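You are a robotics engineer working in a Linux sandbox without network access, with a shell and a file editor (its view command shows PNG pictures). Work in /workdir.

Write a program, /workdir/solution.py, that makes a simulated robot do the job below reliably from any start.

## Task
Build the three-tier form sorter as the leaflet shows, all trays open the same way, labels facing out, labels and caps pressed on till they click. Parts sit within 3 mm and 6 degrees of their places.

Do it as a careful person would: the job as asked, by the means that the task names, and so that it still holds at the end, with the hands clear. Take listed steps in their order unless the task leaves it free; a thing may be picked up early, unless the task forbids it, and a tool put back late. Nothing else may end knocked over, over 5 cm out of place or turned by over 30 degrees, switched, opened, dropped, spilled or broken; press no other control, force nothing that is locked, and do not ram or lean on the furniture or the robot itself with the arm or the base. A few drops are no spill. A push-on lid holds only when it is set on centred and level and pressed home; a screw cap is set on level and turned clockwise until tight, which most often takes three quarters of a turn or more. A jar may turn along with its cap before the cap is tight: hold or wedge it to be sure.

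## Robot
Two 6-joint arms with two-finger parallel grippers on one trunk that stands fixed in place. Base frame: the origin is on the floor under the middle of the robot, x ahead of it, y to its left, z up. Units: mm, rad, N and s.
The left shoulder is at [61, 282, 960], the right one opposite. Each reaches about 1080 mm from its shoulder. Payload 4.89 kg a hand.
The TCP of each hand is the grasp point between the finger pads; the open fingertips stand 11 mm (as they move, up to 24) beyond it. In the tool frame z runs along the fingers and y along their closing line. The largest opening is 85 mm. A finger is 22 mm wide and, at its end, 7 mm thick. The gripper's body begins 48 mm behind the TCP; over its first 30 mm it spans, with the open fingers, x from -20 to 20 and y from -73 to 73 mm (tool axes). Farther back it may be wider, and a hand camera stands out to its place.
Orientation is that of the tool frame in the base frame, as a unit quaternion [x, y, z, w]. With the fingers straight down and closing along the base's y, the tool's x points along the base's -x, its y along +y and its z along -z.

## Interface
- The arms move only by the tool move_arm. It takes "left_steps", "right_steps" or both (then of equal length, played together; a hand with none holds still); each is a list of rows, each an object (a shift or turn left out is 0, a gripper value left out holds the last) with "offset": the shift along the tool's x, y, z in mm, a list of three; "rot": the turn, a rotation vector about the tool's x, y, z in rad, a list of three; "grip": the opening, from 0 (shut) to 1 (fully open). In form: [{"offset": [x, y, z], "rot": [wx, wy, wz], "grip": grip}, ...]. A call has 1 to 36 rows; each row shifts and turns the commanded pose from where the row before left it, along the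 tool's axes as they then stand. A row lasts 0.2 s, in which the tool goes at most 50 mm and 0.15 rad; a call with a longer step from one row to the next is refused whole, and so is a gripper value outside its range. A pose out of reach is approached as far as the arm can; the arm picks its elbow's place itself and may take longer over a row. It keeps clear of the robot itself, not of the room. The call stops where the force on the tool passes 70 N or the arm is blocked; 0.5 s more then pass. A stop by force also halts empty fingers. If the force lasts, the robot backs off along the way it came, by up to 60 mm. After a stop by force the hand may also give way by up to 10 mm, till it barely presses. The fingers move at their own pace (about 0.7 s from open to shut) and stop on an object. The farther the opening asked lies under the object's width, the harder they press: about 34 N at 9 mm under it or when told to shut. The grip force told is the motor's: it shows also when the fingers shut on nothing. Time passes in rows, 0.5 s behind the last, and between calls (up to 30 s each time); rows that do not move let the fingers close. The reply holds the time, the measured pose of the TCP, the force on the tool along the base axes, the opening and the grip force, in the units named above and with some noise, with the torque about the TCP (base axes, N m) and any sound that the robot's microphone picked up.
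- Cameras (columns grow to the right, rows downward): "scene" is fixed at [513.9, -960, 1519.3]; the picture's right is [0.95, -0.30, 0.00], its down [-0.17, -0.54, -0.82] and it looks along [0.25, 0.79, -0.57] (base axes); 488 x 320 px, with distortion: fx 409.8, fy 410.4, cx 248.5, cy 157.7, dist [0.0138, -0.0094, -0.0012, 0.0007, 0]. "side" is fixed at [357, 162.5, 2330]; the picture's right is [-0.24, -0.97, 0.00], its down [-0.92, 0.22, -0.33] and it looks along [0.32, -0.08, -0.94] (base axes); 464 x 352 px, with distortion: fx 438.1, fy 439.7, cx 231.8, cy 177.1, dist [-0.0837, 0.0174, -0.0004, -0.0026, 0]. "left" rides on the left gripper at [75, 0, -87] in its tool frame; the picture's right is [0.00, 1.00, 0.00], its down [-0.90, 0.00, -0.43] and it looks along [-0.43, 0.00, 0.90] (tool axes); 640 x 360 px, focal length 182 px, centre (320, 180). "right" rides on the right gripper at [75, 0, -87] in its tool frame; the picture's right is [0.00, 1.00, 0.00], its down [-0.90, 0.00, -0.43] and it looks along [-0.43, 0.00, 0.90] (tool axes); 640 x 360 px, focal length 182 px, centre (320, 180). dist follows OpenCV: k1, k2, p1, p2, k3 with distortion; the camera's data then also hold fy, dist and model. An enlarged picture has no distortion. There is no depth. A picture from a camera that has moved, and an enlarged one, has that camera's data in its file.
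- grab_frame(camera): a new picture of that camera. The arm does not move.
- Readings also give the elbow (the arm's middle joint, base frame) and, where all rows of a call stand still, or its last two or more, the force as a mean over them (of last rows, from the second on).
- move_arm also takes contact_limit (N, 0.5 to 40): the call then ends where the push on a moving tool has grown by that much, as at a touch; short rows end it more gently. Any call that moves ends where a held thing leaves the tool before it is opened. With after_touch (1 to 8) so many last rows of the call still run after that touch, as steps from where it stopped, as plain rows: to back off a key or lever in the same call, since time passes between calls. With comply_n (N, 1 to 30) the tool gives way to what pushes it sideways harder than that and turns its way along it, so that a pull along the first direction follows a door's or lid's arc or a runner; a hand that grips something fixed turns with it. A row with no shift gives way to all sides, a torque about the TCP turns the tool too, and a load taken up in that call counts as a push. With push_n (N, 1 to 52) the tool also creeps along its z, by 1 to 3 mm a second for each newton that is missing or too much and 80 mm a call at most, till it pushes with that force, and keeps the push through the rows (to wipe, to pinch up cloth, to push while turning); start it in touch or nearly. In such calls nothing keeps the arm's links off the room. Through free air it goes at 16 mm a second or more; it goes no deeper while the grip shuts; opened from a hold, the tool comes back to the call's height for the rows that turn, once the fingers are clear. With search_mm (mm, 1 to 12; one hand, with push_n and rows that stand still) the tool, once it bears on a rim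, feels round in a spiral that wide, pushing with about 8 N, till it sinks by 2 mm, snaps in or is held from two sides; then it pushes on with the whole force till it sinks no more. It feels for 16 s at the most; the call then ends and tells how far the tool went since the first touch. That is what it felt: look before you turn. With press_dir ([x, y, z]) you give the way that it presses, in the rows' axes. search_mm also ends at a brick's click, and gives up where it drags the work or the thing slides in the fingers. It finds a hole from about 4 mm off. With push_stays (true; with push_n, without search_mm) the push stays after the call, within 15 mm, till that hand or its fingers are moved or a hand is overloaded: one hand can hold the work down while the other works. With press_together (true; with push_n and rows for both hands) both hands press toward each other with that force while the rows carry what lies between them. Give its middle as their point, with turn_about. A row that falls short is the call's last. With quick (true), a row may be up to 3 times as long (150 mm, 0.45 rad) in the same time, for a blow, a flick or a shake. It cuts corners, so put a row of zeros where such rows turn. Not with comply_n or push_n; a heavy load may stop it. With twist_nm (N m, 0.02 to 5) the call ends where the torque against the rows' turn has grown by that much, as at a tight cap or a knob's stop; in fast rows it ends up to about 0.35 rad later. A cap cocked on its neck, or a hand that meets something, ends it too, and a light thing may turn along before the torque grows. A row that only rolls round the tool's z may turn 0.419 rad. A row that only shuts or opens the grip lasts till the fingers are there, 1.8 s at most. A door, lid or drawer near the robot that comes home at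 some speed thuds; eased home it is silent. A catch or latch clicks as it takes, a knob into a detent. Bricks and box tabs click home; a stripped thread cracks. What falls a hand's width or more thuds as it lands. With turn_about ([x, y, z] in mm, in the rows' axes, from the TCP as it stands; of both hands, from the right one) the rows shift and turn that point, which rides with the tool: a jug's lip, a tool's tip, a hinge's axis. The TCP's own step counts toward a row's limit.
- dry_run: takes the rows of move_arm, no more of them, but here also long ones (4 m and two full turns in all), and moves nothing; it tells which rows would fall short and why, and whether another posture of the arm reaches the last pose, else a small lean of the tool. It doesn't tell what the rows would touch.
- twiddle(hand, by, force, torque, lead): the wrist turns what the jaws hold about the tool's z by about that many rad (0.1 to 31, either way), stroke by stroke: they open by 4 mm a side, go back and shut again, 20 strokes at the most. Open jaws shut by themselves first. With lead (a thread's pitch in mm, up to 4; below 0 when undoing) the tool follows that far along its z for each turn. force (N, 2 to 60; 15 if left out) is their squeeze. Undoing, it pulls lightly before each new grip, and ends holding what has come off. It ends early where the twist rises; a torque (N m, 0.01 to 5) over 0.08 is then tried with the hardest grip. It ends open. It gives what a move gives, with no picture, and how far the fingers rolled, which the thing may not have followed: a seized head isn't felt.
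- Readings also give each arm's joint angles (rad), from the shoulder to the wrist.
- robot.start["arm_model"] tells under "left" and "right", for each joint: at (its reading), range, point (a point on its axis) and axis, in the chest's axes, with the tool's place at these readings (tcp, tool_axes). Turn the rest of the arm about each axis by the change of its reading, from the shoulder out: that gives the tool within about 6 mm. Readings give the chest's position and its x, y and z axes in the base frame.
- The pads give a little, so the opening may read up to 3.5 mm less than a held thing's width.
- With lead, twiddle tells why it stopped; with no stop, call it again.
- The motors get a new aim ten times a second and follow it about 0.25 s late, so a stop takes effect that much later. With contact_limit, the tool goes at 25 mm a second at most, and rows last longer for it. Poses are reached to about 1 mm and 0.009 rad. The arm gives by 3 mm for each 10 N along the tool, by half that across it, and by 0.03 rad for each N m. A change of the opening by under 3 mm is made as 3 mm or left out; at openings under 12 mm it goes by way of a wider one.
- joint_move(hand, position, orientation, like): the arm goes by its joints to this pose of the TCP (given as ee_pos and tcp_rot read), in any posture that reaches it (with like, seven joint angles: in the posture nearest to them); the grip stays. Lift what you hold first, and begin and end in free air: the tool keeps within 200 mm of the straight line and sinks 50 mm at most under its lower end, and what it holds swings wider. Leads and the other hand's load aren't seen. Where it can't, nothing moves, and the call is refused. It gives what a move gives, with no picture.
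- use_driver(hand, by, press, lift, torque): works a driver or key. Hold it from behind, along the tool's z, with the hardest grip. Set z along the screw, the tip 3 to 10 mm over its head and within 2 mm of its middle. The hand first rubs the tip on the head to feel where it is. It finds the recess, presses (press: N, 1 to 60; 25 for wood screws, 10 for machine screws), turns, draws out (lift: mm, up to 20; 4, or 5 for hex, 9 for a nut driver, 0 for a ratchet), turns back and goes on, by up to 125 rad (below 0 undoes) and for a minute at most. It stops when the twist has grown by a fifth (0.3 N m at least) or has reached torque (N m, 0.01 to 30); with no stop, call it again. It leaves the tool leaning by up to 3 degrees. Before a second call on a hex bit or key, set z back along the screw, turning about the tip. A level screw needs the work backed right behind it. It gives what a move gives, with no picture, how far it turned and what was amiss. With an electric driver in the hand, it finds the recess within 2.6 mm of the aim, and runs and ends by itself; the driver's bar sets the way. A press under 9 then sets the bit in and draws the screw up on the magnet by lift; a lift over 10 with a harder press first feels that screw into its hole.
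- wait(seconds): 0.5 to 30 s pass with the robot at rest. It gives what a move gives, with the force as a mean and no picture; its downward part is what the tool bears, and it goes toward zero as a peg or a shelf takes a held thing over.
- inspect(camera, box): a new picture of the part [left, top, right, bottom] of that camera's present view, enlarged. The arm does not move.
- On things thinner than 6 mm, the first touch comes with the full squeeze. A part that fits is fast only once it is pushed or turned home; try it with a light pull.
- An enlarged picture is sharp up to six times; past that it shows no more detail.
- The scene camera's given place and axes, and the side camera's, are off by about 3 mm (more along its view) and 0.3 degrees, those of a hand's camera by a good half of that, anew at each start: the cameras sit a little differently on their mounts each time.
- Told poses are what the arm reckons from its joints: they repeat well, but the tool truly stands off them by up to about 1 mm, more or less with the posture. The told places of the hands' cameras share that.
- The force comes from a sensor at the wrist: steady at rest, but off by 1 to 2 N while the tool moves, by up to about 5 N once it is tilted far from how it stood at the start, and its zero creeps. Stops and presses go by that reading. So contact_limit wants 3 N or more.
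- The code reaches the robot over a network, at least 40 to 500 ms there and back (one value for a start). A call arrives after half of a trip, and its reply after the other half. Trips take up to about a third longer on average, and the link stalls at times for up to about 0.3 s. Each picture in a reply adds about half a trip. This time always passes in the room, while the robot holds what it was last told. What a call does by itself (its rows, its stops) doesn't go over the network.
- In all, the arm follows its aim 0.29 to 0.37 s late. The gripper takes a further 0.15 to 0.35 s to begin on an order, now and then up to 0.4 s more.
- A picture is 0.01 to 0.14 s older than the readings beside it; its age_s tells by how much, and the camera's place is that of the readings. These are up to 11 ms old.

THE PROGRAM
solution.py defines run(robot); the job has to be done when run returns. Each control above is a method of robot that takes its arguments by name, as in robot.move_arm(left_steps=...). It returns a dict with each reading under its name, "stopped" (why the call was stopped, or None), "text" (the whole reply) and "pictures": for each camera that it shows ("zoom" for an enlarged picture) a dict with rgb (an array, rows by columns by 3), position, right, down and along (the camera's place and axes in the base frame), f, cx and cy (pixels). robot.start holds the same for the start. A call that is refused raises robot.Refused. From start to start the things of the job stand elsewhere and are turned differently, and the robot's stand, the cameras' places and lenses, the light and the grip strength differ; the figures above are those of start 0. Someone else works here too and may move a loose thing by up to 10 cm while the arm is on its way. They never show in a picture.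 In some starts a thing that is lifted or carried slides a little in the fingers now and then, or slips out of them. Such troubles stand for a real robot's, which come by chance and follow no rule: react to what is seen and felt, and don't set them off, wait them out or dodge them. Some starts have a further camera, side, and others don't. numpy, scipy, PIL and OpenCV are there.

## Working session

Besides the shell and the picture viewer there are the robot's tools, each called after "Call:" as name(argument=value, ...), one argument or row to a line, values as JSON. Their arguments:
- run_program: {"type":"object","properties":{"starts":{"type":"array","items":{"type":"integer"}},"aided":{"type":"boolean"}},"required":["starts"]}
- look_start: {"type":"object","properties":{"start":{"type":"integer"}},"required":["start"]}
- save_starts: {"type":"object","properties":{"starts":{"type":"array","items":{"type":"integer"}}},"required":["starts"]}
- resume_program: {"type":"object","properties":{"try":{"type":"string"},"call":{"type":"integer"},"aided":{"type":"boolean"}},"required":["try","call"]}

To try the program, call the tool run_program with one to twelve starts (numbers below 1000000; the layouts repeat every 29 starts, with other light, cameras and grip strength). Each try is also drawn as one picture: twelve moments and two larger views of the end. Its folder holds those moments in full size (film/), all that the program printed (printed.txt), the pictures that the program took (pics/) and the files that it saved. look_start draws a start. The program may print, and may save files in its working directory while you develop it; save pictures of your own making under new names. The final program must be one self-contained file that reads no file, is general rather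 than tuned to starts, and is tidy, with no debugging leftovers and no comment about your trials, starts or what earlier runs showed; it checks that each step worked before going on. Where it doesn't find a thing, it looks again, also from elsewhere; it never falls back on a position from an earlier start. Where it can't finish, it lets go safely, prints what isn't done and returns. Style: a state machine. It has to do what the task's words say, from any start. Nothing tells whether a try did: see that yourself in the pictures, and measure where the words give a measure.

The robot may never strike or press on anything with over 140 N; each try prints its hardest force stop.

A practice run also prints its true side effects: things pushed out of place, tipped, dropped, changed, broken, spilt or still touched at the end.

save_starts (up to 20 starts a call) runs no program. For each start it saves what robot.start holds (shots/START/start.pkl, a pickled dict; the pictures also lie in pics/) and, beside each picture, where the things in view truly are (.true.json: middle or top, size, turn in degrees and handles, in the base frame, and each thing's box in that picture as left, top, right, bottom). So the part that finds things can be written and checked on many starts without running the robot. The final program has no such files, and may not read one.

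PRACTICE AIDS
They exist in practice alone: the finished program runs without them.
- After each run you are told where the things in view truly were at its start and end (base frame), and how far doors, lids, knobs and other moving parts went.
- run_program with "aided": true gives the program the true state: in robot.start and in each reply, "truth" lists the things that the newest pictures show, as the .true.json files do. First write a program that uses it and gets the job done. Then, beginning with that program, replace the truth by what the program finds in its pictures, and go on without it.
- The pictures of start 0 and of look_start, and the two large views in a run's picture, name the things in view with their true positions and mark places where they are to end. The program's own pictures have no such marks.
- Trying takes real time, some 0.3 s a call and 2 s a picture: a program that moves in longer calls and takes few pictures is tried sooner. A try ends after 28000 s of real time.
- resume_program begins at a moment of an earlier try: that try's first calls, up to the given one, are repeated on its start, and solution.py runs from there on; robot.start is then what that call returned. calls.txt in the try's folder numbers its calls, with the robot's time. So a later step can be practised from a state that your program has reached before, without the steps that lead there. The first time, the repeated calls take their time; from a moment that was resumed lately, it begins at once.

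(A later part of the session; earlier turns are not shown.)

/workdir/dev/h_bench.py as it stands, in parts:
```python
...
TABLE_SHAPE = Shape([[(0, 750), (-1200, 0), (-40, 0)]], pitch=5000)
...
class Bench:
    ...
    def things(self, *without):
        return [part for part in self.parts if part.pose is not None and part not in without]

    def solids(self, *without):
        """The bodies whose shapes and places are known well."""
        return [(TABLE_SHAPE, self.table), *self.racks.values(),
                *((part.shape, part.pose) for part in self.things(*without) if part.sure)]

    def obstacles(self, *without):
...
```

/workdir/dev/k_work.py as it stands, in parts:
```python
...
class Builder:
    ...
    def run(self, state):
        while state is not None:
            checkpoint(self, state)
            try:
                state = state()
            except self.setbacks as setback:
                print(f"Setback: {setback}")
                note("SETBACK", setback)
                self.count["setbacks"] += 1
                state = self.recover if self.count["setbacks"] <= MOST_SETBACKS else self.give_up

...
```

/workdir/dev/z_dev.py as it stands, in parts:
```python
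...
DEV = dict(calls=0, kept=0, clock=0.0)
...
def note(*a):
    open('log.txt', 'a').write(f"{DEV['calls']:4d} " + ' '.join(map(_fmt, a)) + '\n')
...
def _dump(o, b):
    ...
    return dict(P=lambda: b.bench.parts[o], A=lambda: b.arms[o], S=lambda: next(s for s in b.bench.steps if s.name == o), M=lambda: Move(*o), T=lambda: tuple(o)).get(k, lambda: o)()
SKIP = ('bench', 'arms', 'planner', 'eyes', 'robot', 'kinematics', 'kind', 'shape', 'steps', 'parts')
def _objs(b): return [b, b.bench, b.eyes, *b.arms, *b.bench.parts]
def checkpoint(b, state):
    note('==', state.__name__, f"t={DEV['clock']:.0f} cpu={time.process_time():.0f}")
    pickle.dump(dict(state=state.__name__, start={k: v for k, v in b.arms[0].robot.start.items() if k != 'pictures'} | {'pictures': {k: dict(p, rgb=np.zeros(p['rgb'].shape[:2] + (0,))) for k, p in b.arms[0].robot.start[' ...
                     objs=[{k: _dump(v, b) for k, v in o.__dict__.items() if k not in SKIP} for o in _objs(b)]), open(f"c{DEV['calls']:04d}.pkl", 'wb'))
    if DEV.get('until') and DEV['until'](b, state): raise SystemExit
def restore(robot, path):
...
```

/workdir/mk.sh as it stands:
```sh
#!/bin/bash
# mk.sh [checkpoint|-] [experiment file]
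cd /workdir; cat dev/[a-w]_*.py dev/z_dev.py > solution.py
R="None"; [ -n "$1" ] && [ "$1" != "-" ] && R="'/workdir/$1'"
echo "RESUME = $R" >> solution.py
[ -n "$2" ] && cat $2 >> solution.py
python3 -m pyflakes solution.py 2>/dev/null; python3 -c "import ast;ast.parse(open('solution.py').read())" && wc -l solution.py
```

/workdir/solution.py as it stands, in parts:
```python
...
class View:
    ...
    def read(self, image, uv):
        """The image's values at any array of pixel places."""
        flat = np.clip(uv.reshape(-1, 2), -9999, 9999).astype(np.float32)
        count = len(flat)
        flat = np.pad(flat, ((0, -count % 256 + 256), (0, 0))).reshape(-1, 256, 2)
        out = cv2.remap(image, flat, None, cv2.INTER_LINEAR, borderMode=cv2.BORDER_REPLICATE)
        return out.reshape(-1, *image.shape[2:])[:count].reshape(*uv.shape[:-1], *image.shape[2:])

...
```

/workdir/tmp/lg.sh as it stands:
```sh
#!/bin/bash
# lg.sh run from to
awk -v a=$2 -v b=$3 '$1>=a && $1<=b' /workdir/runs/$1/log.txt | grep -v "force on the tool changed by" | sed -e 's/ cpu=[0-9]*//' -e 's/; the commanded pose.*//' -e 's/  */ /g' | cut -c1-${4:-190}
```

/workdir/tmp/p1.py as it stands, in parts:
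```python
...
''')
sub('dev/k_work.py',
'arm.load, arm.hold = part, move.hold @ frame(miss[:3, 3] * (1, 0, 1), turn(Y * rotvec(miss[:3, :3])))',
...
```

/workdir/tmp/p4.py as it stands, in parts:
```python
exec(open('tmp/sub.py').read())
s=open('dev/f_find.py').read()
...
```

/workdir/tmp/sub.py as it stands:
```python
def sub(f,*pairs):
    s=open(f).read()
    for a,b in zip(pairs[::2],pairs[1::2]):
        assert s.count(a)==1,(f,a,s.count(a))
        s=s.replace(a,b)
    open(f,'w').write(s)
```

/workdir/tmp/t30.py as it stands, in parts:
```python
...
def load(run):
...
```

```bash
cd /workdir && rm -rf runs/026_* && python3 - <<'E'
exec(open('tmp/sub.py').read())
sub('dev/z_dev.py',"SKIP = ('bench',","SKIP = ('setbacks', 'bench',",
'''    pickle.dump(dict(state=state.__name__, start={k: v for k, v in b.arms[0].robot.start.items() if k != 'pictures'} | {'pictures': {k: dict(p, rgb=np.zeros(p['rgb'].shape[:2] + (0,))) for k, p in b.arms[0].robot.start['pictures'].items()}},
                     objs=[{k: _dump(v, b) for k, v in o.__dict__.items() if k not in SKIP} for o in _objs(b)]), open(f"c{DEV['calls']:04d}.pkl", 'wb'))
''','''    start = dict(b.arms[0].robot.start)
    start['pictures'] = {k: dict(p, rgb=np.zeros(p['rgb'].shape[:2] + (0,))) for k, p in start['pictures'].items()}
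    objs = [{k: _dump(v, b) for k, v in o.__dict__.items() if k not in SKIP} for o in _objs(b)]
    pickle.dump(dict(state=state.__name__, start=start, objs=objs), open(f"c{DEV['calls']:04d}.pkl", 'wb'))
''')
sub('dev/k_work.py','note("SETBACK", setback)','note("SETBACK", setback, "" if isinstance(setback, Setback) else __import__("traceback").format_exc())')
E
cat > tmp/smoke.py <<'E'
import runpy,pickle,os,tempfile
class Reached(BaseException): pass
class R:
    class Refused(Exception): pass
    start=pickle.load(open('/workdir/shots/0/start.pkl','rb'))
    def move_arm(s,**k): raise Reached
os.chdir(tempfile.mkdtemp())
try: runpy.run_path('/workdir/solution.py')['run'](R())
except Reached: print('smoke ok')
E
echo '[ "$R" = None ] && python3 tmp/smoke.py' >> mk.sh; ./mk.sh -
```

```text
2634 solution.pyTraceback (most recent call last):
  File "/workdir/tmp/smoke.py", line 8, in <module>
    try: runpy.run_path('/workdir/solution.py')['run'](R())
         ~~~~~~~~~~~~~~~~~~~~~~~~~~~~~~~~~~~~~~~~~~~~~^^^^^
  File "/workdir/solution.py", line 2632, in run
    b.run(state)
    ~~~~~^^^^^^^
  File "/workdir/solution.py", line 2194, in run
    state = state()
  File "/workdir/solution.py", line 2202, in survey
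    self.eyes.survey(self.count["setbacks"])
    ~~~~~~~~~~~~~~~~^^^^^^^^^^^^^^^^^^^^^^^^
  File "/workdir/solution.py", line 1889, in survey
    self.overview(attempt)
    ~~~~~~~~~~~~~^^^^^^^^^
  File "/workdir/solution.py", line 1841, in overview
    self.bring(arm, frame(np.array(place) * (1, arm.kinematics.side, 1), turn(-Y * pitch) @ DOWN), 85)
    ~~~~~~~~~~^^^^^^^^^^^^^^^^^^^^^^^^^^^^^^^^^^^^^^^^^^^^^^^^^^^^^^^^^^^^^^^^^^^^^^^^^^^^^^^^^^^^^^^^
  File "/workdir/solution.py", line 1814, in bring
    arm.travel(self.planner.route(arm, pose, opening), opening)
               ~~~~~~~~~~~~~~~~~~^^^^^^^^^^^^^^^^^^^^
  File "/workdir/solution.py", line 1711, in route
    ends = np.maximum(self.gaps(arm, np.array([start, goal]), balls), (-25, 0))
                      ~~~~~~~~~^^^^^^^^^^^^^^^^^^^^^^^^^^^^^^^^^^^^^
  File "/workdir/solution.py", line 1680, in gaps
    gaps = np.minimum(clearance(hand, balls[:, 3], bodies, 30.0), clearance(links, radii, bodies, 30.0) + 10)
                      ~~~~~~~~~^^^^^^^^^^^^^^^^^^^^^^^^^^^^^^^^^
  File "/workdir/solution.py", line 1133, in clearance
    middle = apply(pose, shape.middle)
  File "/workdir/solution.py", line 58, in apply
    return np.asarray(points, float) @ T[:3, :3].T + T[:3, 3]
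                                       ~^^^^^^^^
TypeError: 'NoneType' object is not subscriptable
```

```bash
cd /workdir && python3 - <<'E'
exec(open('tmp/sub.py').read())
sub('dev/h_bench.py','''        return [(TABLE_SHAPE, self.table), *self.racks.values(),
                *((part.shape, part.pose) for part in self.things(*without) if part.sure)]
''','''        ground = [] if self.table is None else [(TABLE_SHAPE, self.table), *self.racks.values()]
        return ground + [(part.shape, part.pose) for part in self.things(*without) if part.sure]
''')
E
./mk.sh -
```

```text
2634 solution.py
smoke ok
```

Call:
run_program(
  starts=[45,52,67,33,36,37,39,41,42,43,46,47],
)

```text
start 45: the program ran to its end; ended at 1070 s after 547 calls; force stops 0; side effects: none; picture: runs/027_start45/film.png
truly, at the start (base frame, mm): blue form tray middle [851.0, -68.0, 758.0], turned -95.0 degrees; riser middle [719.0, 339.0, 784.0], turned -93.0 degrees; riser middle [675.0, -428.0, 784.0], turned -96.0 degrees; riser middle [765.0, 337.0, 784.0], turned -93.0 degrees; riser middle [949.0, 326.0, 784.0], turned -93.0 degrees; green form tray middle [825.0, 183.0, 766.0], turned -93.0 degrees; riser middle [721.0, -433.0, 784.0], turned -96.0 degrees; riser middle [811.0, 334.0, 784.0], turned -93.0 degrees; riser middle [904.0, -453.0, 784.0], turned -96.0 degrees; riser middle [767.0, -438.0, 784.0], turned -96.0 degrees; red form tray middle [805.0, -291.0, 766.0], turned -96.0 degrees; divider middle [784.0, -490.0, 768.0], turned -6.0 degrees; blue label clip middle [1039.0, 225.0, 746.0], turned 38.0 degrees; green label clip middle [723.0, 398.0, 754.0], turned 112.0 degrees; red label clip middle [868.0, 379.0, 754.0], turned -91.0 degrees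; corner cap middle [981.0, 277.0, 749.0], turned -47.0 degrees
truly, at the end (base frame, mm): blue form tray middle [853.0, -68.0, 758.0], turned -94.0 degrees; riser middle [771.0, 30.0, 872.0], turned 145.0 degrees; riser middle [757.0, -151.0, 872.0], turned 5.0 degrees; riser middle [949.0, 16.0, 796.0], turned 149.0 degrees; green form tray middle [853.0, -68.0, 834.0], turned -94.0 degrees; riser middle [936.0, -165.0, 872.0], turned 145.0 degrees; riser middle [949.0, 17.0, 872.0], turned 166.0 degrees; riser middle [936.0, -166.0, 796.0], turned -71.0 degrees; riser middle [757.0, -152.0, 796.0], turned -36.0 degrees; red form tray middle [853.0, -67.0, 910.0], turned -94.0 degrees; divider middle [923.0, -72.0, 916.0], turned -94.0 degrees; blue label clip middle [738.0, -60.0, 766.0], turned -94.0 degrees; green label clip middle [739.0, -59.0, 842.0], turned -94.0 degrees; red label clip middle [739.0, -58.0, 918.0], turned -94.0 degrees; corner cap middle [770.0, 31.0, 931.0], turned 83.0 degrees; corner cap middle [936.0, -164.0, 931.0], turned -165.0 degrees
Setback: the blue label does not go in
Done: blue label
Done: rear left riser on the blue tray
Done: rear right riser on the blue tray
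Done: front left riser on the blue tray
Done: front right riser on the blue tray
Done: green tray
Done: green label
Done: rear left riser on the green tray
Done: rear right riser on the green tray
Done: front left riser on the green tray
Done: front right riser on the green tray
Done: red tray
Done: divider
Done: red label
Done: rear left cap on the red tray
Done: rear right cap on the red tray
Done: front left cap on the red tray
Done: front right cap on the red tray
The sorter is built.

start 52: the program ran to its end; ended at 1369 s after 592 calls; force stops 0; side effects: none; picture: runs/027_start52/film.png
truly, at the start (base frame, mm): blue form tray middle [830.0, 96.0, 758.0], turned -86.0 degrees; riser middle [665.0, 475.0, 784.0], turned -88.0 degrees; riser middle [686.0, -311.0, 784.0], turned -87.0 degrees; riser middle [711.0, 477.0, 784.0], turned -88.0 degrees; riser middle [895.0, 485.0, 784.0], turned -88.0 degrees; green form tray middle [770.0, 338.0, 766.0], turned 98.0 degrees; riser middle [732.0, -309.0, 784.0], turned -87.0 degrees; riser middle [757.0, 479.0, 784.0], turned -88.0 degrees; riser middle [916.0, -298.0, 784.0], turned -87.0 degrees; riser middle [778.0, -306.0, 784.0], turned -87.0 degrees; red form tray middle [792.0, -155.0, 766.0], turned -87.0 degrees; divider middle [804.0, -355.0, 768.0], turned 3.0 degrees; blue label clip middle [890.0, 531.0, 754.0], turned -38.0 degrees; green label clip middle [696.0, 542.0, 754.0], turned 50.0 degrees; red label clip middle [783.0, 565.0, 752.0], turned -68.0 degrees; corner cap middle [947.0, 479.0, 749.0], turned -125.0 degrees
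truly, at the end (base frame, mm): blue form tray middle [831.0, 96.0, 758.0], turned -86.0 degrees; riser middle [735.0, 181.0, 872.0], turned 174.0 degrees; riser middle [748.0, -1.0, 872.0], turned -26.0 degrees; riser middle [914.0, 194.0, 872.0], turned 34.0 degrees; riser middle [914.0, 194.0, 796.0], turned 174.0 degrees; green form tray middle [831.0, 97.0, 834.0], turned -86.0 degrees; riser middle [748.0, -1.0, 796.0], turned -26.0 degrees; riser middle [927.0, 12.0, 796.0], turned -86.0 degrees; riser middle [927.0, 12.0, 872.0], turned -171.0 degrees; red form tray middle [831.0, 96.0, 910.0], turned -86.0 degrees; divider middle [900.0, 102.0, 916.0], turned 94.0 degrees; blue label clip middle [716.0, 88.0, 766.0], turned -86.0 degrees; green label clip middle [717.0, 88.0, 842.0], turned -86.0 degrees; red label clip middle [716.0, 88.0, 918.0], turned -85.0 degrees; corner cap middle [914.0, 194.0, 931.0], turned 139.0 degrees; corner cap middle [735.0, 180.0, 931.0], turned 150.0 degrees
Done: blue label
Done: rear left riser on the blue tray
Done: rear right riser on the blue tray
Done: front left riser on the blue tray
Done: front right riser on the blue tray
Done: green tray
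Done: green label
Done: rear left riser on the green tray
Done: rear right riser on the green tray
Done: front left riser on the green tray
Done: front right riser on the green tray
Done: red tray
Done: divider
Done: red label
Done: rear left cap on the red tray
Setback: the right arm fell short: stopped in row 9 (right hand): the held thing left the tool; the commanded pose is now the measured one
The cap has slipped out of the right hand
Done: rear right cap on the red tray
Setback: no way is found to take the front left cap on the red tray
Done: front left cap on the red tray
Done: front right cap on the red tray
The sorter is built.

start 67: the program ran to its end; ended at 1069 s after 525 calls; force stops 0; side effects: none; picture: runs/027_start67/film.png
truly, at the start (base frame, mm): blue form tray middle [831.0, -102.0, 758.0], turned -86.0 degrees; riser middle [715.0, 300.0, 784.0], turned -94.0 degrees; riser middle [650.0, -493.0, 784.0], turned -90.0 degrees; riser middle [761.0, 296.0, 784.0], turned -94.0 degrees; riser middle [945.0, 283.0, 784.0], turned -94.0 degrees; green form tray middle [819.0, 142.0, 766.0], turned -94.0 degrees; riser middle [696.0, -493.0, 784.0], turned -90.0 degrees; riser middle [807.0, 293.0, 784.0], turned -94.0 degrees; riser middle [880.0, -494.0, 784.0], turned -90.0 degrees; riser middle [742.0, -493.0, 784.0], turned -90.0 degrees; red form tray middle [765.0, -343.0, 766.0], turned -90.0 degrees; divider middle [764.0, -543.0, 768.0], turned 0.0 degrees; blue label clip middle [1058.0, 214.0, 746.0], turned -98.0 degrees; green label clip middle [766.0, 360.0, 754.0], turned 39.0 degrees; red label clip middle [686.0, 383.0, 746.0], turned 38.0 degrees; corner cap middle [893.0, 257.0, 757.0], turned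 -167.0 degrees
truly, at the end (base frame, mm): blue form tray middle [834.0, -102.0, 758.0], turned -86.0 degrees; riser middle [739.0, -17.0, 796.0], turned 135.0 degrees; riser middle [751.0, -198.0, 872.0], turned -7.0 degrees; riser middle [739.0, -17.0, 872.0], turned 94.0 degrees; riser middle [918.0, -5.0, 796.0], turned 154.0 degrees; green form tray middle [834.0, -102.0, 834.0], turned -86.0 degrees; riser middle [930.0, -187.0, 872.0], turned 153.0 degrees; riser middle [918.0, -6.0, 872.0], turned 74.0 degrees; riser middle [930.0, -187.0, 796.0], turned -146.0 degrees; riser middle [751.0, -199.0, 796.0], turned -47.0 degrees; red form tray middle [834.0, -102.0, 910.0], turned -86.0 degrees; divider middle [905.0, -98.0, 916.0], turned -86.0 degrees; blue label clip middle [719.0, -110.0, 766.0], turned -86.0 degrees; green label clip middle [720.0, -110.0, 842.0], turned -86.0 degrees; red label clip middle [720.0, -109.0, 918.0], turned -86.0 degrees; corner cap middle [919.0, -5.0, 931.0], turned 112.0 degrees
Setback: the red tray is not seen
Done: blue label
Done: rear left riser on the blue tray
Done: rear right riser on the blue tray
Done: front left riser on the blue tray
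Done: front right riser on the blue tray
Done: green tray
Done: green label
Done: rear left riser on the green tray
Done: rear right riser on the green tray
Done: front left riser on the green tray
Done: front right riser on the green tray
Done: red tray
Done: divider
Done: red label
Done: rear left cap on the red tray
Done: rear right cap on the red tray
Done: front left cap on the red tray
Done: front right cap on the red tray
The sorter is built.

start 33: the program ran to its end; ended at 910 s after 475 calls; force stops 0; side effects: none; picture: runs/027_start33/film.png
truly, at the start (base frame, mm): blue form tray middle [849.0, 73.0, 758.0], turned -89.0 degrees; riser middle [668.0, 447.0, 784.0], turned -85.0 degrees; riser middle [725.0, -316.0, 784.0], turned -85.0 degrees; riser middle [714.0, 451.0, 784.0], turned -85.0 degrees; riser middle [897.0, 467.0, 784.0], turned -85.0 degrees; green form tray middle [795.0, 307.0, 766.0], turned -85.0 degrees; riser middle [771.0, -313.0, 784.0], turned -85.0 degrees; riser middle [760.0, 455.0, 784.0], turned -85.0 degrees; riser middle [954.0, -298.0, 784.0], turned -85.0 degrees; riser middle [817.0, -309.0, 784.0], turned -85.0 degrees; red form tray middle [827.0, -158.0, 766.0], turned -85.0 degrees; divider middle [843.0, -357.0, 768.0], turned 5.0 degrees; blue label clip middle [1072.0, 452.0, 746.0], turned -16.0 degrees; green label clip middle [877.0, 560.0, 750.0], turned -28.0 degrees; red label clip middle [658.0, 535.0, 751.0], turned 55.0 degrees; corner cap middle [805.0, 459.0, 767.0], turned -175.0 degrees
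truly, at the end (base frame, mm): blue form tray middle [850.0, 72.0, 758.0], turned -89.0 degrees; riser middle [759.0, 162.0, 872.0], turned 170.0 degrees; riser middle [761.0, -21.0, 872.0], turned 10.0 degrees; riser middle [939.0, 164.0, 872.0], turned 50.0 degrees; riser middle [939.0, 164.0, 796.0], turned 151.0 degrees; green form tray middle [850.0, 72.0, 834.0], turned -89.0 degrees; riser middle [761.0, -20.0, 796.0], turned -30.0 degrees; riser middle [759.0, 162.0, 796.0], turned -149.0 degrees; riser middle [941.0, -18.0, 796.0], turned -89.0 degrees; riser middle [941.0, -19.0, 872.0], turned -152.0 degrees; red form tray middle [850.0, 71.0, 910.0], turned -89.0 degrees; divider middle [919.0, 72.0, 916.0], turned 91.0 degrees; blue label clip middle [735.0, 71.0, 766.0], turned -89.0 degrees; green label clip middle [735.0, 71.0, 842.0], turned -90.0 degrees; red label clip middle [735.0, 70.0, 918.0], turned -89.0 degrees; corner cap middle [939.0, 163.0, 931.0], turned -19.0 degrees
Done: blue label
Done: rear left riser on the blue tray
Done: rear right riser on the blue tray
Done: front left riser on the blue tray
Done: front right riser on the blue tray
Done: green tray
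Done: green label
Done: rear left riser on the green tray
Done: rear right riser on the green tray
Done: front left riser on the green tray
Done: front right riser on the green tray
Done: red tray
Done: divider
Done: red label
Done: rear left cap on the red tray
Done: rear right cap on the red tray
Done: front left cap on the red tray
Done: front right cap on the red tray
The sorter is built.

start 36: the program ran to its end; ended at 1088 s after 620 calls; force stops 0; side effects: none; picture: runs/027_start36/film.png
truly, at the start (base frame, mm): blue form tray middle [843.0, -8.0, 758.0], turned -88.0 degrees; riser middle [718.0, 381.0, 784.0], turned -91.0 degrees; riser middle [744.0, -414.0, 784.0], turned -86.0 degrees; riser middle [764.0, 380.0, 784.0], turned -91.0 degrees; riser middle [948.0, 378.0, 784.0], turned -91.0 degrees; green form tray middle [831.0, 229.0, 766.0], turned -91.0 degrees; riser middle [790.0, -411.0, 784.0], turned -86.0 degrees; riser middle [810.0, 380.0, 784.0], turned -91.0 degrees; riser middle [974.0, -400.0, 784.0], turned -86.0 degrees; riser middle [836.0, -408.0, 784.0], turned -86.0 degrees; red form tray middle [850.0, -257.0, 766.0], turned -86.0 degrees; divider middle [862.0, -457.0, 768.0], turned 4.0 degrees; blue label clip middle [1084.0, 366.0, 746.0], turned 25.0 degrees; green label clip middle [865.0, 461.0, 751.0], turned 177.0 degrees; red label clip middle [707.0, 426.0, 754.0], turned 25.0 degrees; corner cap middle [1013.0, 347.0, 749.0], turned 38.0 degrees
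truly, at the end (base frame, mm): blue form tray middle [852.0, -10.0, 758.0], turned -87.0 degrees; riser middle [765.0, 79.0, 885.0], turned 53.0 degrees; riser middle [767.0, -106.0, 796.0], turned -28.0 degrees; riser middle [758.0, 76.0, 796.0], turned 111.0 degrees; riser middle [939.0, 86.0, 796.0], turned 152.0 degrees; green form tray middle [856.0, -8.0, 841.0], turned -88.0 degrees; riser middle [773.0, -103.0, 885.0], turned -9.0 degrees; riser middle [944.0, 86.0, 872.0], turned 64.0 degrees; riser middle [948.0, -96.0, 796.0], turned -89.0 degrees; riser middle [952.0, -95.0, 872.0], turned 152.0 degrees; red form tray middle [862.0, -8.0, 917.0], turned -88.0 degrees; divider middle [932.0, -5.0, 918.0], turned 92.0 degrees; blue label clip middle [737.0, -16.0, 766.0], turned -87.0 degrees; green label clip middle [742.0, -13.0, 857.0], turned -88.0 degrees; red label clip middle [748.0, -13.0, 933.0], turned -88.0 degrees; corner cap middle [676.0, 54.0, 749.0], turned -85.0 degrees
Done: blue label
Done: rear left riser on the blue tray
Done: rear right riser on the blue tray
Done: front left riser on the blue tray
Done: front right riser on the blue tray
Done: green tray
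Done: green label
Done: rear left riser on the green tray
Done: rear right riser on the green tray
Done: front left riser on the green tray
Done: front right riser on the green tray
Done: red tray
Done: divider
Setback: the left arm fell short: stopped in row 4 (left hand): the held thing left the tool; the commanded pose is now the measured one
The red label has slipped out of the left hand
Done: red label
Setback: the cap was not gripped as meant
Setback: the left arm finds no free way
Setback: the red tray is not where it was
Setback: the red tray is not where it was
Setback: the red tray is not where it was
Setback: the red tray is not where it was
Setback: the red tray is not where it was
Setback: the red tray is not where it was
Setback: the red tray is not where it was
Setback: the red tray is not where it was
Setback: the red tray is not where it was
Setback: the red tray is not where it was
Setback: the red tray is not where it was
Not done: rear left cap on the red tray, rear right cap on the red tray, front left cap on the red tray, front right cap on the red tray

start 37: the program ran to its end; ended at 1029 s after 502 calls; force stops 0; side effects: none; picture: runs/027_start37/film.png
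truly, at the start (base frame, mm): blue form tray middle [808.0, -33.0, 758.0], turned -96.0 degrees; riser middle [671.0, 361.0, 784.0], turned -93.0 degrees; riser middle [668.0, -450.0, 784.0], turned -83.0 degrees; riser middle [717.0, 359.0, 784.0], turned -93.0 degrees; riser middle [900.0, 349.0, 784.0], turned -93.0 degrees; green form tray middle [777.0, 205.0, 766.0], turned -93.0 degrees; riser middle [713.0, -444.0, 784.0], turned -83.0 degrees; riser middle [763.0, 356.0, 784.0], turned -93.0 degrees; riser middle [896.0, -422.0, 784.0], turned -83.0 degrees; riser middle [759.0, -439.0, 784.0], turned -83.0 degrees; red form tray middle [764.0, -287.0, 766.0], turned -83.0 degrees; divider middle [788.0, -486.0, 768.0], turned 7.0 degrees; blue label clip middle [1038.0, 262.0, 746.0], turned 97.0 degrees; green label clip middle [674.0, 430.0, 754.0], turned 1.0 degrees; red label clip middle [788.0, 405.0, 758.0], turned -3.0 degrees; corner cap middle [956.0, 231.0, 749.0], turned 94.0 degrees
truly, at the end (base frame, mm): blue form tray middle [808.0, -33.0, 758.0], turned -96.0 degrees; riser middle [728.0, 66.0, 872.0], turned 164.0 degrees; riser middle [711.0, -115.0, 872.0], turned -56.0 degrees; riser middle [728.0, 66.0, 796.0], turned -155.0 degrees; riser middle [907.0, 48.0, 796.0], turned 147.0 degrees; green form tray middle [809.0, -33.0, 834.0], turned -96.0 degrees; riser middle [710.0, -115.0, 796.0], turned -76.0 degrees; riser middle [907.0, 49.0, 872.0], turned 64.0 degrees; riser middle [889.0, -133.0, 796.0], turned -115.0 degrees; riser middle [890.0, -132.0, 872.0], turned 144.0 degrees; red form tray middle [809.0, -33.0, 910.0], turned -96.0 degrees; divider middle [879.0, -40.0, 916.0], turned -96.0 degrees; blue label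 clip middle [694.0, -22.0, 766.0], turned -96.0 degrees; green label clip middle [694.0, -22.0, 842.0], turned -96.0 degrees; red label clip middle [695.0, -22.0, 918.0], turned -95.0 degrees; corner cap middle [711.0, -115.0, 931.0], turned -158.0 degrees
Done: blue label
Done: rear left riser on the blue tray
Done: rear right riser on the blue tray
Done: front left riser on the blue tray
Done: front right riser on the blue tray
Done: green tray
Done: green label
Done: rear left riser on the green tray
Done: rear right riser on the green tray
Done: front left riser on the green tray
Done: front right riser on the green tray
Done: red tray
Done: divider
Done: red label
Done: rear left cap on the red tray
Done: rear right cap on the red tray
Done: front left cap on the red tray
Done: front right cap on the red tray
The sorter is built.

start 39: the program ran to its end; ended at 1070 s after 586 calls; force stops 0; side effects: none; picture: runs/027_start39/film.png
truly, at the start (base frame, mm): blue form tray middle [832.0, -6.0, 758.0], turned -89.0 degrees; riser middle [723.0, 408.0, 784.0], turned -94.0 degrees; riser middle [701.0, -383.0, 784.0], turned -92.0 degrees; riser middle [769.0, 406.0, 784.0], turned -94.0 degrees; riser middle [952.0, 394.0, 784.0], turned -94.0 degrees; green form tray middle [827.0, 251.0, 766.0], turned -94.0 degrees; riser middle [747.0, -385.0, 784.0], turned -92.0 degrees; riser middle [814.0, 403.0, 784.0], turned -94.0 degrees; riser middle [931.0, -393.0, 784.0], turned -92.0 degrees; riser middle [793.0, -387.0, 784.0], turned -92.0 degrees; red form tray middle [822.0, -238.0, 766.0], turned -92.0 degrees; divider middle [814.0, -438.0, 768.0], turned -2.0 degrees; blue label clip middle [1077.0, 300.0, 746.0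], turned -107.0 degrees; green label clip middle [772.0, 466.0, 754.0], turned -34.0 degrees; red label clip middle [879.0, 464.0, 754.0], turned 80.0 degrees; corner cap middle [995.0, 410.0, 749.0], turned -150.0 degrees
truly, at the end (base frame, mm): blue form tray middle [833.0, -6.0, 758.0], turned -89.0 degrees; riser middle [742.0, 83.0, 796.0], turned 111.0 degrees; riser middle [745.0, -99.0, 872.0], turned 11.0 degrees; riser middle [742.0, 83.0, 872.0], turned 150.0 degrees; green form tray middle [833.0, -6.0, 834.0], turned -89.0 degrees; riser middle [745.0, -99.0, 796.0], turned -29.0 degrees; riser middle [925.0, -96.0, 796.0], turned -69.0 degrees; riser middle [925.0, -95.0, 872.0], turned 130.0 degrees; red form tray middle [834.0, -6.0, 910.0], turned -89.0 degrees; divider middle [903.0, -5.0, 916.0], turned 91.0 degrees; blue label clip middle [718.0, -8.0, 766.0], turned -89.0 degrees; green label clip middle [718.0, -8.0, 842.0], turned -89.0 degrees; red label clip middle [719.0, -9.0, 918.0], turned -89.0 degrees; corner cap middle [746.0, -99.0, 931.0], turned -140.0 degrees; corner cap middle [926.0, -96.0, 931.0], turned 122.0 degrees; corner cap middle [922.0, 86.0, 931.0], turned 141.0 degrees
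Done: blue label
Done: rear left riser on the blue tray
Done: rear right riser on the blue tray
Done: front left riser on the blue tray
Done: front right riser on the blue tray
Done: green tray
Done: green label
Done: rear left riser on the green tray
Done: rear right riser on the green tray
Done: front left riser on the green tray
Done: front right riser on the green tray
Done: red tray
Done: divider
Setback: the left arm fell short: stopped in row 18 (left hand): the held thing left the tool; the commanded pose is now the measured one
The red label has slipped out of the left hand
Done: red label
Done: rear left cap on the red tray
Done: rear right cap on the red tray
Done: front left cap on the red tray
Done: front right cap on the red tray
The sorter is built.

start 41: the program ran to its end; ended at 1199 s after 569 calls; force stops 0; side effects: none; picture: runs/027_start41/film.png
truly, at the start (base frame, mm): blue form tray middle [858.0, 0.0, 758.0], turned -94.0 degrees; riser middle [739.0, 398.0, 784.0], turned -95.0 degrees; riser middle [687.0, -374.0, 784.0], turned -91.0 degrees; riser middle [785.0, 394.0, 784.0], turned -95.0 degrees; riser middle [968.0, 377.0, 784.0], turned -95.0 degrees; green form tray middle [840.0, 238.0, 766.0], turned -95.0 degrees; riser middle [733.0, -375.0, 784.0], turned -91.0 degrees; riser middle [830.0, 389.0, 784.0], turned -95.0 degrees; riser middle [917.0, -379.0, 784.0], turned -91.0 degrees; riser middle [779.0, -376.0, 784.0], turned -91.0 degrees; red form tray middle [805.0, -226.0, 766.0], turned -91.0 degrees; divider middle [801.0, -426.0, 768.0], turned -1.0 degrees; blue label clip middle [947.0, 429.0, 758.0], turned -5.0 degrees; green label clip middle [729.0, 454.0, 754.0], turned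 -42.0 degrees; red label clip middle [858.0, 437.0, 758.0], turned -5.0 degrees; corner cap middle [876.0, 385.0, 767.0], turned 175.0 degrees
truly, at the end (base frame, mm): blue form tray middle [858.0, -1.0, 758.0], turned -94.0 degrees; riser middle [775.0, 95.0, 872.0], turned 166.0 degrees; riser middle [764.0, -86.0, 872.0], turned 6.0 degrees; riser middle [774.0, 95.0, 796.0], turned -153.0 degrees; riser middle [954.0, 84.0, 796.0], turned 167.0 degrees; green form tray middle [858.0, -1.0, 834.0], turned -94.0 degrees; riser middle [943.0, -98.0, 872.0], turned 126.0 degrees; riser middle [954.0, 84.0, 872.0], turned -134.0 degrees; riser middle [942.0, -97.0, 796.0], turned -73.0 degrees; riser middle [763.0, -86.0, 796.0], turned -33.0 degrees; red form tray middle [859.0, -1.0, 910.0], turned -94.0 degrees; divider middle [928.0, -6.0, 916.0], turned 86.0 degrees; blue label clip middle [743.0, 7.0, 766.0], turned -94.0 degrees; green label clip middle [744.0, 6.0, 842.0], turned -94.0 degrees; red label clip middle [744.0, 6.0, 918.0], turned -94.0 degrees; corner cap middle [954.0, 84.0, 931.0], turned 77.0 degrees
Done: blue label
Done: rear left riser on the blue tray
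Done: rear right riser on the blue tray
Done: front left riser on the blue tray
Done: front right riser on the blue tray
Done: green tray
Done: green label
Done: rear left riser on the green tray
Done: rear right riser on the green tray
Done: front left riser on the green tray
Done: front right riser on the green tray
Done: red tray
Done: divider
Done: red label
Done: rear left cap on the red tray
Done: rear right cap on the red tray
Setback: the cap is not where it was
Setback: the cap was not gripped as meant
Done: front left cap on the red tray
Done: front right cap on the red tray
The sorter is built.

start 42: the program ran to its end; ended at 1062 s after 552 calls; force stops 0; side effects: none; picture: runs/027_start42/film.png
truly, at the start (base frame, mm): blue form tray middle [803.0, 28.0, 758.0], turned -93.0 degrees; riser middle [661.0, 406.0, 784.0], turned -87.0 degrees; riser middle [702.0, -362.0, 784.0], turned -89.0 degrees; riser middle [707.0, 408.0, 784.0], turned -87.0 degrees; riser middle [890.0, 417.0, 784.0], turned -87.0 degrees; green form tray middle [782.0, 262.0, 766.0], turned -87.0 degrees; riser middle [748.0, -361.0, 784.0], turned -89.0 degrees; riser middle [753.0, 410.0, 784.0], turned -87.0 degrees; riser middle [932.0, -357.0, 784.0], turned -89.0 degrees; riser middle [794.0, -360.0, 784.0], turned -89.0 degrees; red form tray middle [813.0, -210.0, 766.0], turned -89.0 degrees; divider middle [819.0, -410.0, 768.0], turned 1.0 degrees; blue label clip middle [1008.0, 451.0, 746.0], turned -56.0 degrees; green label clip middle [855.0, 487.0, 754.0], turned 121.0 degrees; red label clip middle [707.0, 495.0, 751.0], turned -158.0 degrees; corner cap middle [793.0, 383.0, 757.0], turned -78.0 degrees
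truly, at the end (base frame, mm): blue form tray middle [804.0, 27.0, 758.0], turned -93.0 degrees; riser middle [719.0, 122.0, 872.0], turned 166.0 degrees; riser middle [710.0, -59.0, 796.0], turned -33.0 degrees; riser middle [719.0, 122.0, 796.0], turned -153.0 degrees; riser middle [899.0, 112.0, 796.0], turned 149.0 degrees; green form tray middle [804.0, 26.0, 834.0], turned -93.0 degrees; riser middle [710.0, -60.0, 872.0], turned 28.0 degrees; riser middle [899.0, 112.0, 872.0], turned -54.0 degrees; riser middle [889.0, -69.0, 796.0], turned -73.0 degrees; riser middle [889.0, -70.0, 872.0], turned 147.0 degrees; red form tray middle [804.0, 26.0, 910.0], turned -93.0 degrees; divider middle [874.0, 22.0, 916.0], turned 87.0 degrees; blue label clip middle [689.0, 33.0, 766.0], turned -93.0 degrees; green label clip middle [689.0, 32.0, 842.0], turned -93.0 degrees; red label clip middle [689.0, 32.0, 918.0], turned -93.0 degrees; corner cap middle [899.0, 112.0, 931.0], turned 103.0 degrees
Done: blue label
Done: rear left riser on the blue tray
Done: rear right riser on the blue tray
Done: front left riser on the blue tray
Done: front right riser on the blue tray
Done: green tray
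Done: green label
Setback: the left arm fell short: stopped in row 10 (left hand): the held thing left the tool; the commanded pose is now the measured one
The riser has slipped out of the left hand
Done: rear left riser on the green tray
Done: rear right riser on the green tray
Done: front left riser on the green tray
Done: front right riser on the green tray
Done: red tray
Done: divider
Done: red label
Done: rear left cap on the red tray
Done: rear right cap on the red tray
Done: front left cap on the red tray
Done: front right cap on the red tray
The sorter is built.

start 43: the program ran to its end; ended at 1765 s after 830 calls; force stops 0; side effects: none; picture: runs/027_start43/film.png
truly, at the start (base frame, mm): blue form tray middle [818.0, 1.0, 758.0], turned -89.0 degrees; riser middle [673.0, 383.0, 784.0], turned -90.0 degrees; riser middle [681.0, -376.0, 784.0], turned -93.0 degrees; riser middle [719.0, 382.0, 784.0], turned -90.0 degrees; riser middle [903.0, 382.0, 784.0], turned -90.0 degrees; green form tray middle [788.0, 232.0, 766.0], turned -90.0 degrees; riser middle [727.0, -378.0, 784.0], turned -93.0 degrees; riser middle [765.0, 382.0, 784.0], turned -90.0 degrees; riser middle [911.0, -387.0, 784.0], turned -93.0 degrees; riser middle [773.0, -380.0, 784.0], turned -93.0 degrees; red form tray middle [803.0, -232.0, 766.0], turned -93.0 degrees; divider middle [793.0, -431.0, 768.0], turned -3.0 degrees; blue label clip middle [1068.0, 283.0, 746.0], turned -140.0 degrees; green label clip middle [637.0, 462.0, 751.0], turned 115.0 degrees; red label clip middle [732.0, 437.0, 754.0], turned 24.0 degrees; corner cap middle [956.0, 226.0, 749.0], turned -49.0 degrees
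truly, at the end (base frame, mm): blue form tray middle [817.0, 1.0, 758.0], turned -89.0 degrees; riser middle [726.0, 88.0, 872.0], turned -169.0 degrees; riser middle [730.0, -94.0, 872.0], turned 11.0 degrees; riser middle [725.0, 89.0, 796.0], turned -108.0 degrees; riser middle [905.0, 93.0, 796.0], turned 152.0 degrees; green form tray middle [817.0, 0.0, 834.0], turned -89.0 degrees; riser middle [730.0, -93.0, 796.0], turned -29.0 degrees; riser middle [905.0, 92.0, 872.0], turned 32.0 degrees; riser middle [909.0, -88.0, 796.0], turned -68.0 degrees; riser middle [909.0, -89.0, 872.0], turned 72.0 degrees; red form tray middle [818.0, -1.0, 910.0], turned -89.0 degrees; divider middle [888.0, 1.0, 916.0], turned -89.0 degrees; blue label clip middle [702.0, -2.0, 766.0], turned -89.0 degrees; green label clip middle [703.0, -3.0, 842.0], turned -89.0 degrees; red label clip middle [703.0, -3.0, 918.0], turned -89.0 degrees; corner cap middle [726.0, 88.0, 931.0], turned 105.0 degrees
Done: blue label
Done: rear left riser on the blue tray
Done: rear right riser on the blue tray
Done: front left riser on the blue tray
Done: front right riser on the blue tray
Done: green tray
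Done: green label
Done: rear left riser on the green tray
Done: rear right riser on the green tray
Done: front left riser on the green tray
Done: front right riser on the green tray
Done: red tray
Done: divider
Done: red label
Done: rear left cap on the red tray
Done: rear right cap on the red tray
Done: front left cap on the red tray
Setback: no way is found to take the front right cap on the red tray
Setback: no way is found to take the front right cap on the red tray
Setback: the left arm finds no free way
Setback: the left arm finds no free way
Setback: the left arm finds no free way
Setback: the left arm finds no free way
Setback: the left arm finds no free way
Setback: the left arm finds no free way
Setback: the left arm finds no free way
Setback: the left arm finds no free way
Setback: the left arm finds no free way
Setback: the left arm finds no free way
Setback: the left arm finds no free way
Not done: front right cap on the red tray

start 46: the program ran to its end; ended at 988 s after 546 calls; force stops 0; side effects: none; picture: runs/027_start46/film.png
truly, at the start (base frame, mm): blue form tray middle [822.0, 77.0, 758.0], turned -79.0 degrees; riser middle [643.0, 446.0, 784.0], turned -85.0 degrees; riser middle [710.0, -329.0, 784.0], turned -85.0 degrees; riser middle [689.0, 451.0, 784.0], turned -85.0 degrees; riser middle [872.0, 468.0, 784.0], turned -85.0 degrees; green form tray middle [771.0, 308.0, 766.0], turned -85.0 degrees; riser middle [755.0, -326.0, 784.0], turned -85.0 degrees; riser middle [735.0, 455.0, 784.0], turned -85.0 degrees; riser middle [939.0, -310.0, 784.0], turned -85.0 degrees; riser middle [801.0, -322.0, 784.0], turned -85.0 degrees; red form tray middle [812.0, -170.0, 766.0], turned -85.0 degrees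; divider middle [828.0, -370.0, 768.0], turned 5.0 degrees; blue label clip middle [842.0, 516.0, 758.0], turned 5.0 degrees; green label clip middle [664.0, 532.0, 751.0], turned 9.0 degrees; red label clip middle [753.0, 507.0, 758.0], turned 5.0 degrees; corner cap middle [933.0, 399.0, 749.0], turned 62.0 degrees
truly, at the end (base frame, mm): blue form tray middle [823.0, 77.0, 758.0], turned -79.0 degrees; riser middle [718.0, 149.0, 872.0], turned 141.0 degrees; riser middle [752.0, -30.0, 872.0], turned 1.0 degrees; riser middle [895.0, 182.0, 872.0], turned 117.0 degrees; riser middle [894.0, 183.0, 796.0], turned 141.0 degrees; green form tray middle [823.0, 76.0, 834.0], turned -79.0 degrees; riser middle [752.0, -30.0, 796.0], turned -39.0 degrees; riser middle [718.0, 149.0, 796.0], turned 121.0 degrees; riser middle [928.0, 4.0, 796.0], turned -59.0 degrees; riser middle [929.0, 3.0, 872.0], turned -161.0 degrees; red form tray middle [823.0, 75.0, 910.0], turned -79.0 degrees; divider middle [892.0, 88.0, 916.0], turned -79.0 degrees; blue label clip middle [710.0, 55.0, 766.0], turned -79.0 degrees; green label clip middle [710.0, 55.0, 842.0], turned -79.0 degrees; red label clip middle [711.0, 54.0, 918.0], turned -79.0 degrees; corner cap middle [718.0, 148.0, 931.0], turned 109.0 degrees
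Done: blue label
Done: rear left riser on the blue tray
Done: rear right riser on the blue tray
Done: front left riser on the blue tray
Done: front right riser on the blue tray
Done: green tray
Done: green label
Done: rear left riser on the green tray
Done: rear right riser on the green tray
Done: front left riser on the green tray
Done: front right riser on the green tray
Done: red tray
Done: divider
Done: red label
Done: rear left cap on the red tray
Done: rear right cap on the red tray
Setback: the cap is not where it was
Done: front left cap on the red tray
Setback: the cap is not where it was
Done: front right cap on the red tray
The sorter is built.

start 47: the program ran to its end; ended at 1794 s after 951 calls; force stops 0; side effects: fs divider on the floor; picture: runs/027_start47/film.png
truly, at the start (base frame, mm): blue form tray middle [834.0, 15.0, 758.0], turned -90.0 degrees; riser middle [697.0, 399.0, 784.0], turned -90.0 degrees; riser middle [696.0, -377.0, 784.0], turned -88.0 degrees; riser middle [743.0, 399.0, 784.0], turned -90.0 degrees; riser middle [927.0, 400.0, 784.0], turned -90.0 degrees; green form tray middle [812.0, 250.0, 766.0], turned -90.0 degrees; riser middle [742.0, -375.0, 784.0], turned -88.0 degrees; riser middle [789.0, 400.0, 784.0], turned -90.0 degrees; riser middle [926.0, -368.0, 784.0], turned -88.0 degrees; riser middle [788.0, -374.0, 784.0], turned -88.0 degrees; red form tray middle [804.0, -223.0, 766.0], turned -88.0 degrees; divider middle [813.0, -423.0, 768.0], turned 2.0 degrees; blue label clip middle [1012.0, 334.0, 746.0], turned 9.0 degrees; green label clip middle [722.0, 449.0, 758.0], turned 0.0 degrees; red label clip middle [662.0, 477.0, 750.0], turned 91.0 degrees; corner cap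 middle [988.0, 237.0, 749.0], turned -176.0 degrees
truly, at the end (base frame, mm): blue form tray middle [833.0, 15.0, 758.0], turned -90.0 degrees; riser middle [743.0, 105.0, 872.0], turned 170.0 degrees; riser middle [744.0, -77.0, 872.0], turned 10.0 degrees; riser middle [743.0, 105.0, 796.0], turned -146.0 degrees; riser middle [923.0, 106.0, 796.0], turned 153.0 degrees; green form tray middle [833.0, 15.0, 834.0], turned -90.0 degrees; riser middle [744.0, -76.0, 796.0], turned -30.0 degrees; riser middle [923.0, 106.0, 872.0], turned 64.0 degrees; riser middle [924.0, -76.0, 796.0], turned -67.0 degrees; riser middle [924.0, -76.0, 872.0], turned 130.0 degrees; red form tray middle [833.0, 15.0, 910.0], turned -90.0 degrees; divider middle [564.0, -424.0, 2.0], turned -173.0 degrees; blue label clip middle [718.0, 14.0, 766.0], turned -90.0 degrees; green label clip middle [719.0, 14.0, 842.0], turned -90.0 degrees; red label clip middle [662.0, 477.0, 750.0], turned 91.0 degrees; corner cap middle [988.0, 237.0, 749.0], turned -176.0 degrees
Done: blue label
Done: rear left riser on the blue tray
Done: rear right riser on the blue tray
Done: front left riser on the blue tray
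Done: front right riser on the blue tray
Done: green tray
Done: green label
Done: rear left riser on the green tray
Done: rear right riser on the green tray
Done: front left riser on the green tray
Done: front right riser on the green tray
Done: red tray
Setback: the right arm fell short: stopped in row 9 (right hand): the held thing left the tool; the commanded pose is now the measured one
The divider has slipped out of the right hand
Setback: the divider is not where it was
Setback: the divider is not where it was
Setback: no way is found to take the divider
Setback: the divider is not where it was
Setback: no way is found to take the divider
Setback: the divider is not where it was
Setback: the divider is not where it was
Setback: the divider is not where it was
Setback: no way is found to take the divider
Setback: the divider is not where it was
Setback: no way is found to take the divider
Setback: no way is found to take the divider
Not done: divider, red label, rear left cap on the red tray, rear right cap on the red tray, front left cap on the red tray, front right cap on the red tray
```

```bash
cd /workdir && n=$(grep -n "SETBACK" runs/027_start36/log.txt | head -3 | cut -c1-60); echo "$n"; a=$(grep "SETBACK the cap was not" runs/027_start36/log.txt | head -1 | awk '{print $1}'); tmp/lg.sh 027_start36 $((a-22)) $((a+12)) 230; echo; a=$(grep "SETBACK" runs/027_start47/log.txt | head -1 | awk '{print $1}'); tmp/lg.sh 027_start47 $((a-10)) $((a+1)) 230
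```

```text
328: 353 SETBACK the left arm fell short: stopped in row 4 (
404: 445 SETBACK the cap was not gripped as meant 
426: 459 SETBACK the left arm finds no free way 
 423 in hand cap [0.1 -0.5 -0.3] [0.0 -0.006 -0.001] 0.57 0.57 95
 423 == set_down t=731
 425 laid True [-0.1 0.1 -0.7] [0.004 -0.002 0.002] [-0.6 -0.2 0.4]
 427 == choose t=737
 427 == examine t=737
 434 at home cap [0.0 0.0 0.0] 0.00 0
 434 recognised cap <672.0 -121.3 749.0 x[ 0. -0. -1.] z[-0.01 1. -0. ]> 2.47 0.38 False False
 434 == choose t=755
 434 plan cap 5.48 1.33 6.81 2.37
 434 move rear left cap on the red tray left 5.48 18.00 True <671.7 -103.9 764.2 x[ 0.01 -0.38 0.92] z[ 0.01 -0.92 -0.38]> <932.0 85.5 935.0 x[1. 0.03 0. ] z[0. 0. 1.]>
 434 == fetch t=755
 439 refit cap [-0.9 -0.4 -0.1] [-0.001 -0.0 0.008] 0.56 94 1.00
 441 reply {'hardest press of base, trunk or arm so far': '55 N'}
 442 reply {'stopped': 'stopped in row 1 (left hand): the arm was blocked (forearm on something outside)
 442 gripped False [5.7 -0.6 -2.3] [-0.001 -0.002 0.004] 0.00 [-1.8 -0.4 -0.7]
 443 reply {'hardest press of base, trunk or arm so far': '66 N'}
 444 reply {'hardest press of base, trunk or arm so far': '66 N'}
 445 reply {'hardest press of base, trunk or arm so far': '66 N'}
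 445 SETBACK the cap was not gripped as meant 
 445 == recover t=778
 446 reply {'hardest press of base, trunk or arm so far': '66 N'}
 447 reply {'hardest press of base, trunk or arm so far': '66 N'}
 448 reply {'hardest press of base, trunk or arm so far': '66 N'}
 450 refit red tray [3.1 0.4 0.1] [0.0 -0.0 -0.013] 0.24 562 1.00
 450 shoved [-0.9 0.3 -0.2] 0.83 0.82 454
 450 shoved [0.2 0.3 -0.1] 0.79 0.79 540
 450 == choose t=788
 450 == examine t=788
 451 reply {'hardest press of base, trunk or arm so far': '66 N'}
 452 reply {'hardest press of base, trunk or arm so far': '66 N'}
 454 reply {'hardest press of base, trunk or arm so far': '66 N'}
 456 reply {'hardest press of base, trunk or arm so far': '66 N'}
 457 at home cap [0.0 0.0 0.0] 0.00 0
 457 recognised cap <668.3 -122.3 749.0 x[ 0. -0. -1.] z[-0.03 1. -0. ]> 2.50 0.40 True False
 457 == choose t=806
 457 plan cap 4.79 2.09 6.88 1.92
 457 move rear left cap on the red tray left 4.79 18.00 True <667.9 -106.3 764.6 x[ 0.02 -0.56 0.83] z[ 0.02 -0.83 -0.56]> <932.0 85.5 935.0 x[1. 0.03 0. ] z[0. 0. 1.]>
 457 == fetch t=806

 293 == check t=485
 294 refit red tray [-0.0 -0.1 -0.4] [0.003 0.001 -0.001] 0.84 532 1.00
 294 == tick t=485
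 294 == choose t=485
 294 plan divider 1.47 1.26 2.73 0.74
 294 move divider right 1.47 4.00 True <754.8 -424.4 792.1 x[-0.87 -0.04 -0.5 ] z[ 0.5 0.02 -0.87]> <903.5 15.4 915.0 x[1. 0.01 0. ] z[0. 0. 1.]>
 294 == fetch t=485
 297 refit divider [-0.0 -0.6 0.0] [-0.0 -0.0 0.001] 0.97 119 1.00
 300 gripped False [0.6 -0.5 0.2] [0.003 0.002 -0.0] 4.00 [-1.5 -0.9 -2.6]
 301 == carry t=499
 302 reply {'stopped': 'stopped in row 9 (right hand): the held thing left the tool
 302 SETBACK the right arm fell short: stopped in row 9 (right hand): the held thing left the tool
 302 == recover t=502
 303 reply {'heard': 'thud, thud'}
```

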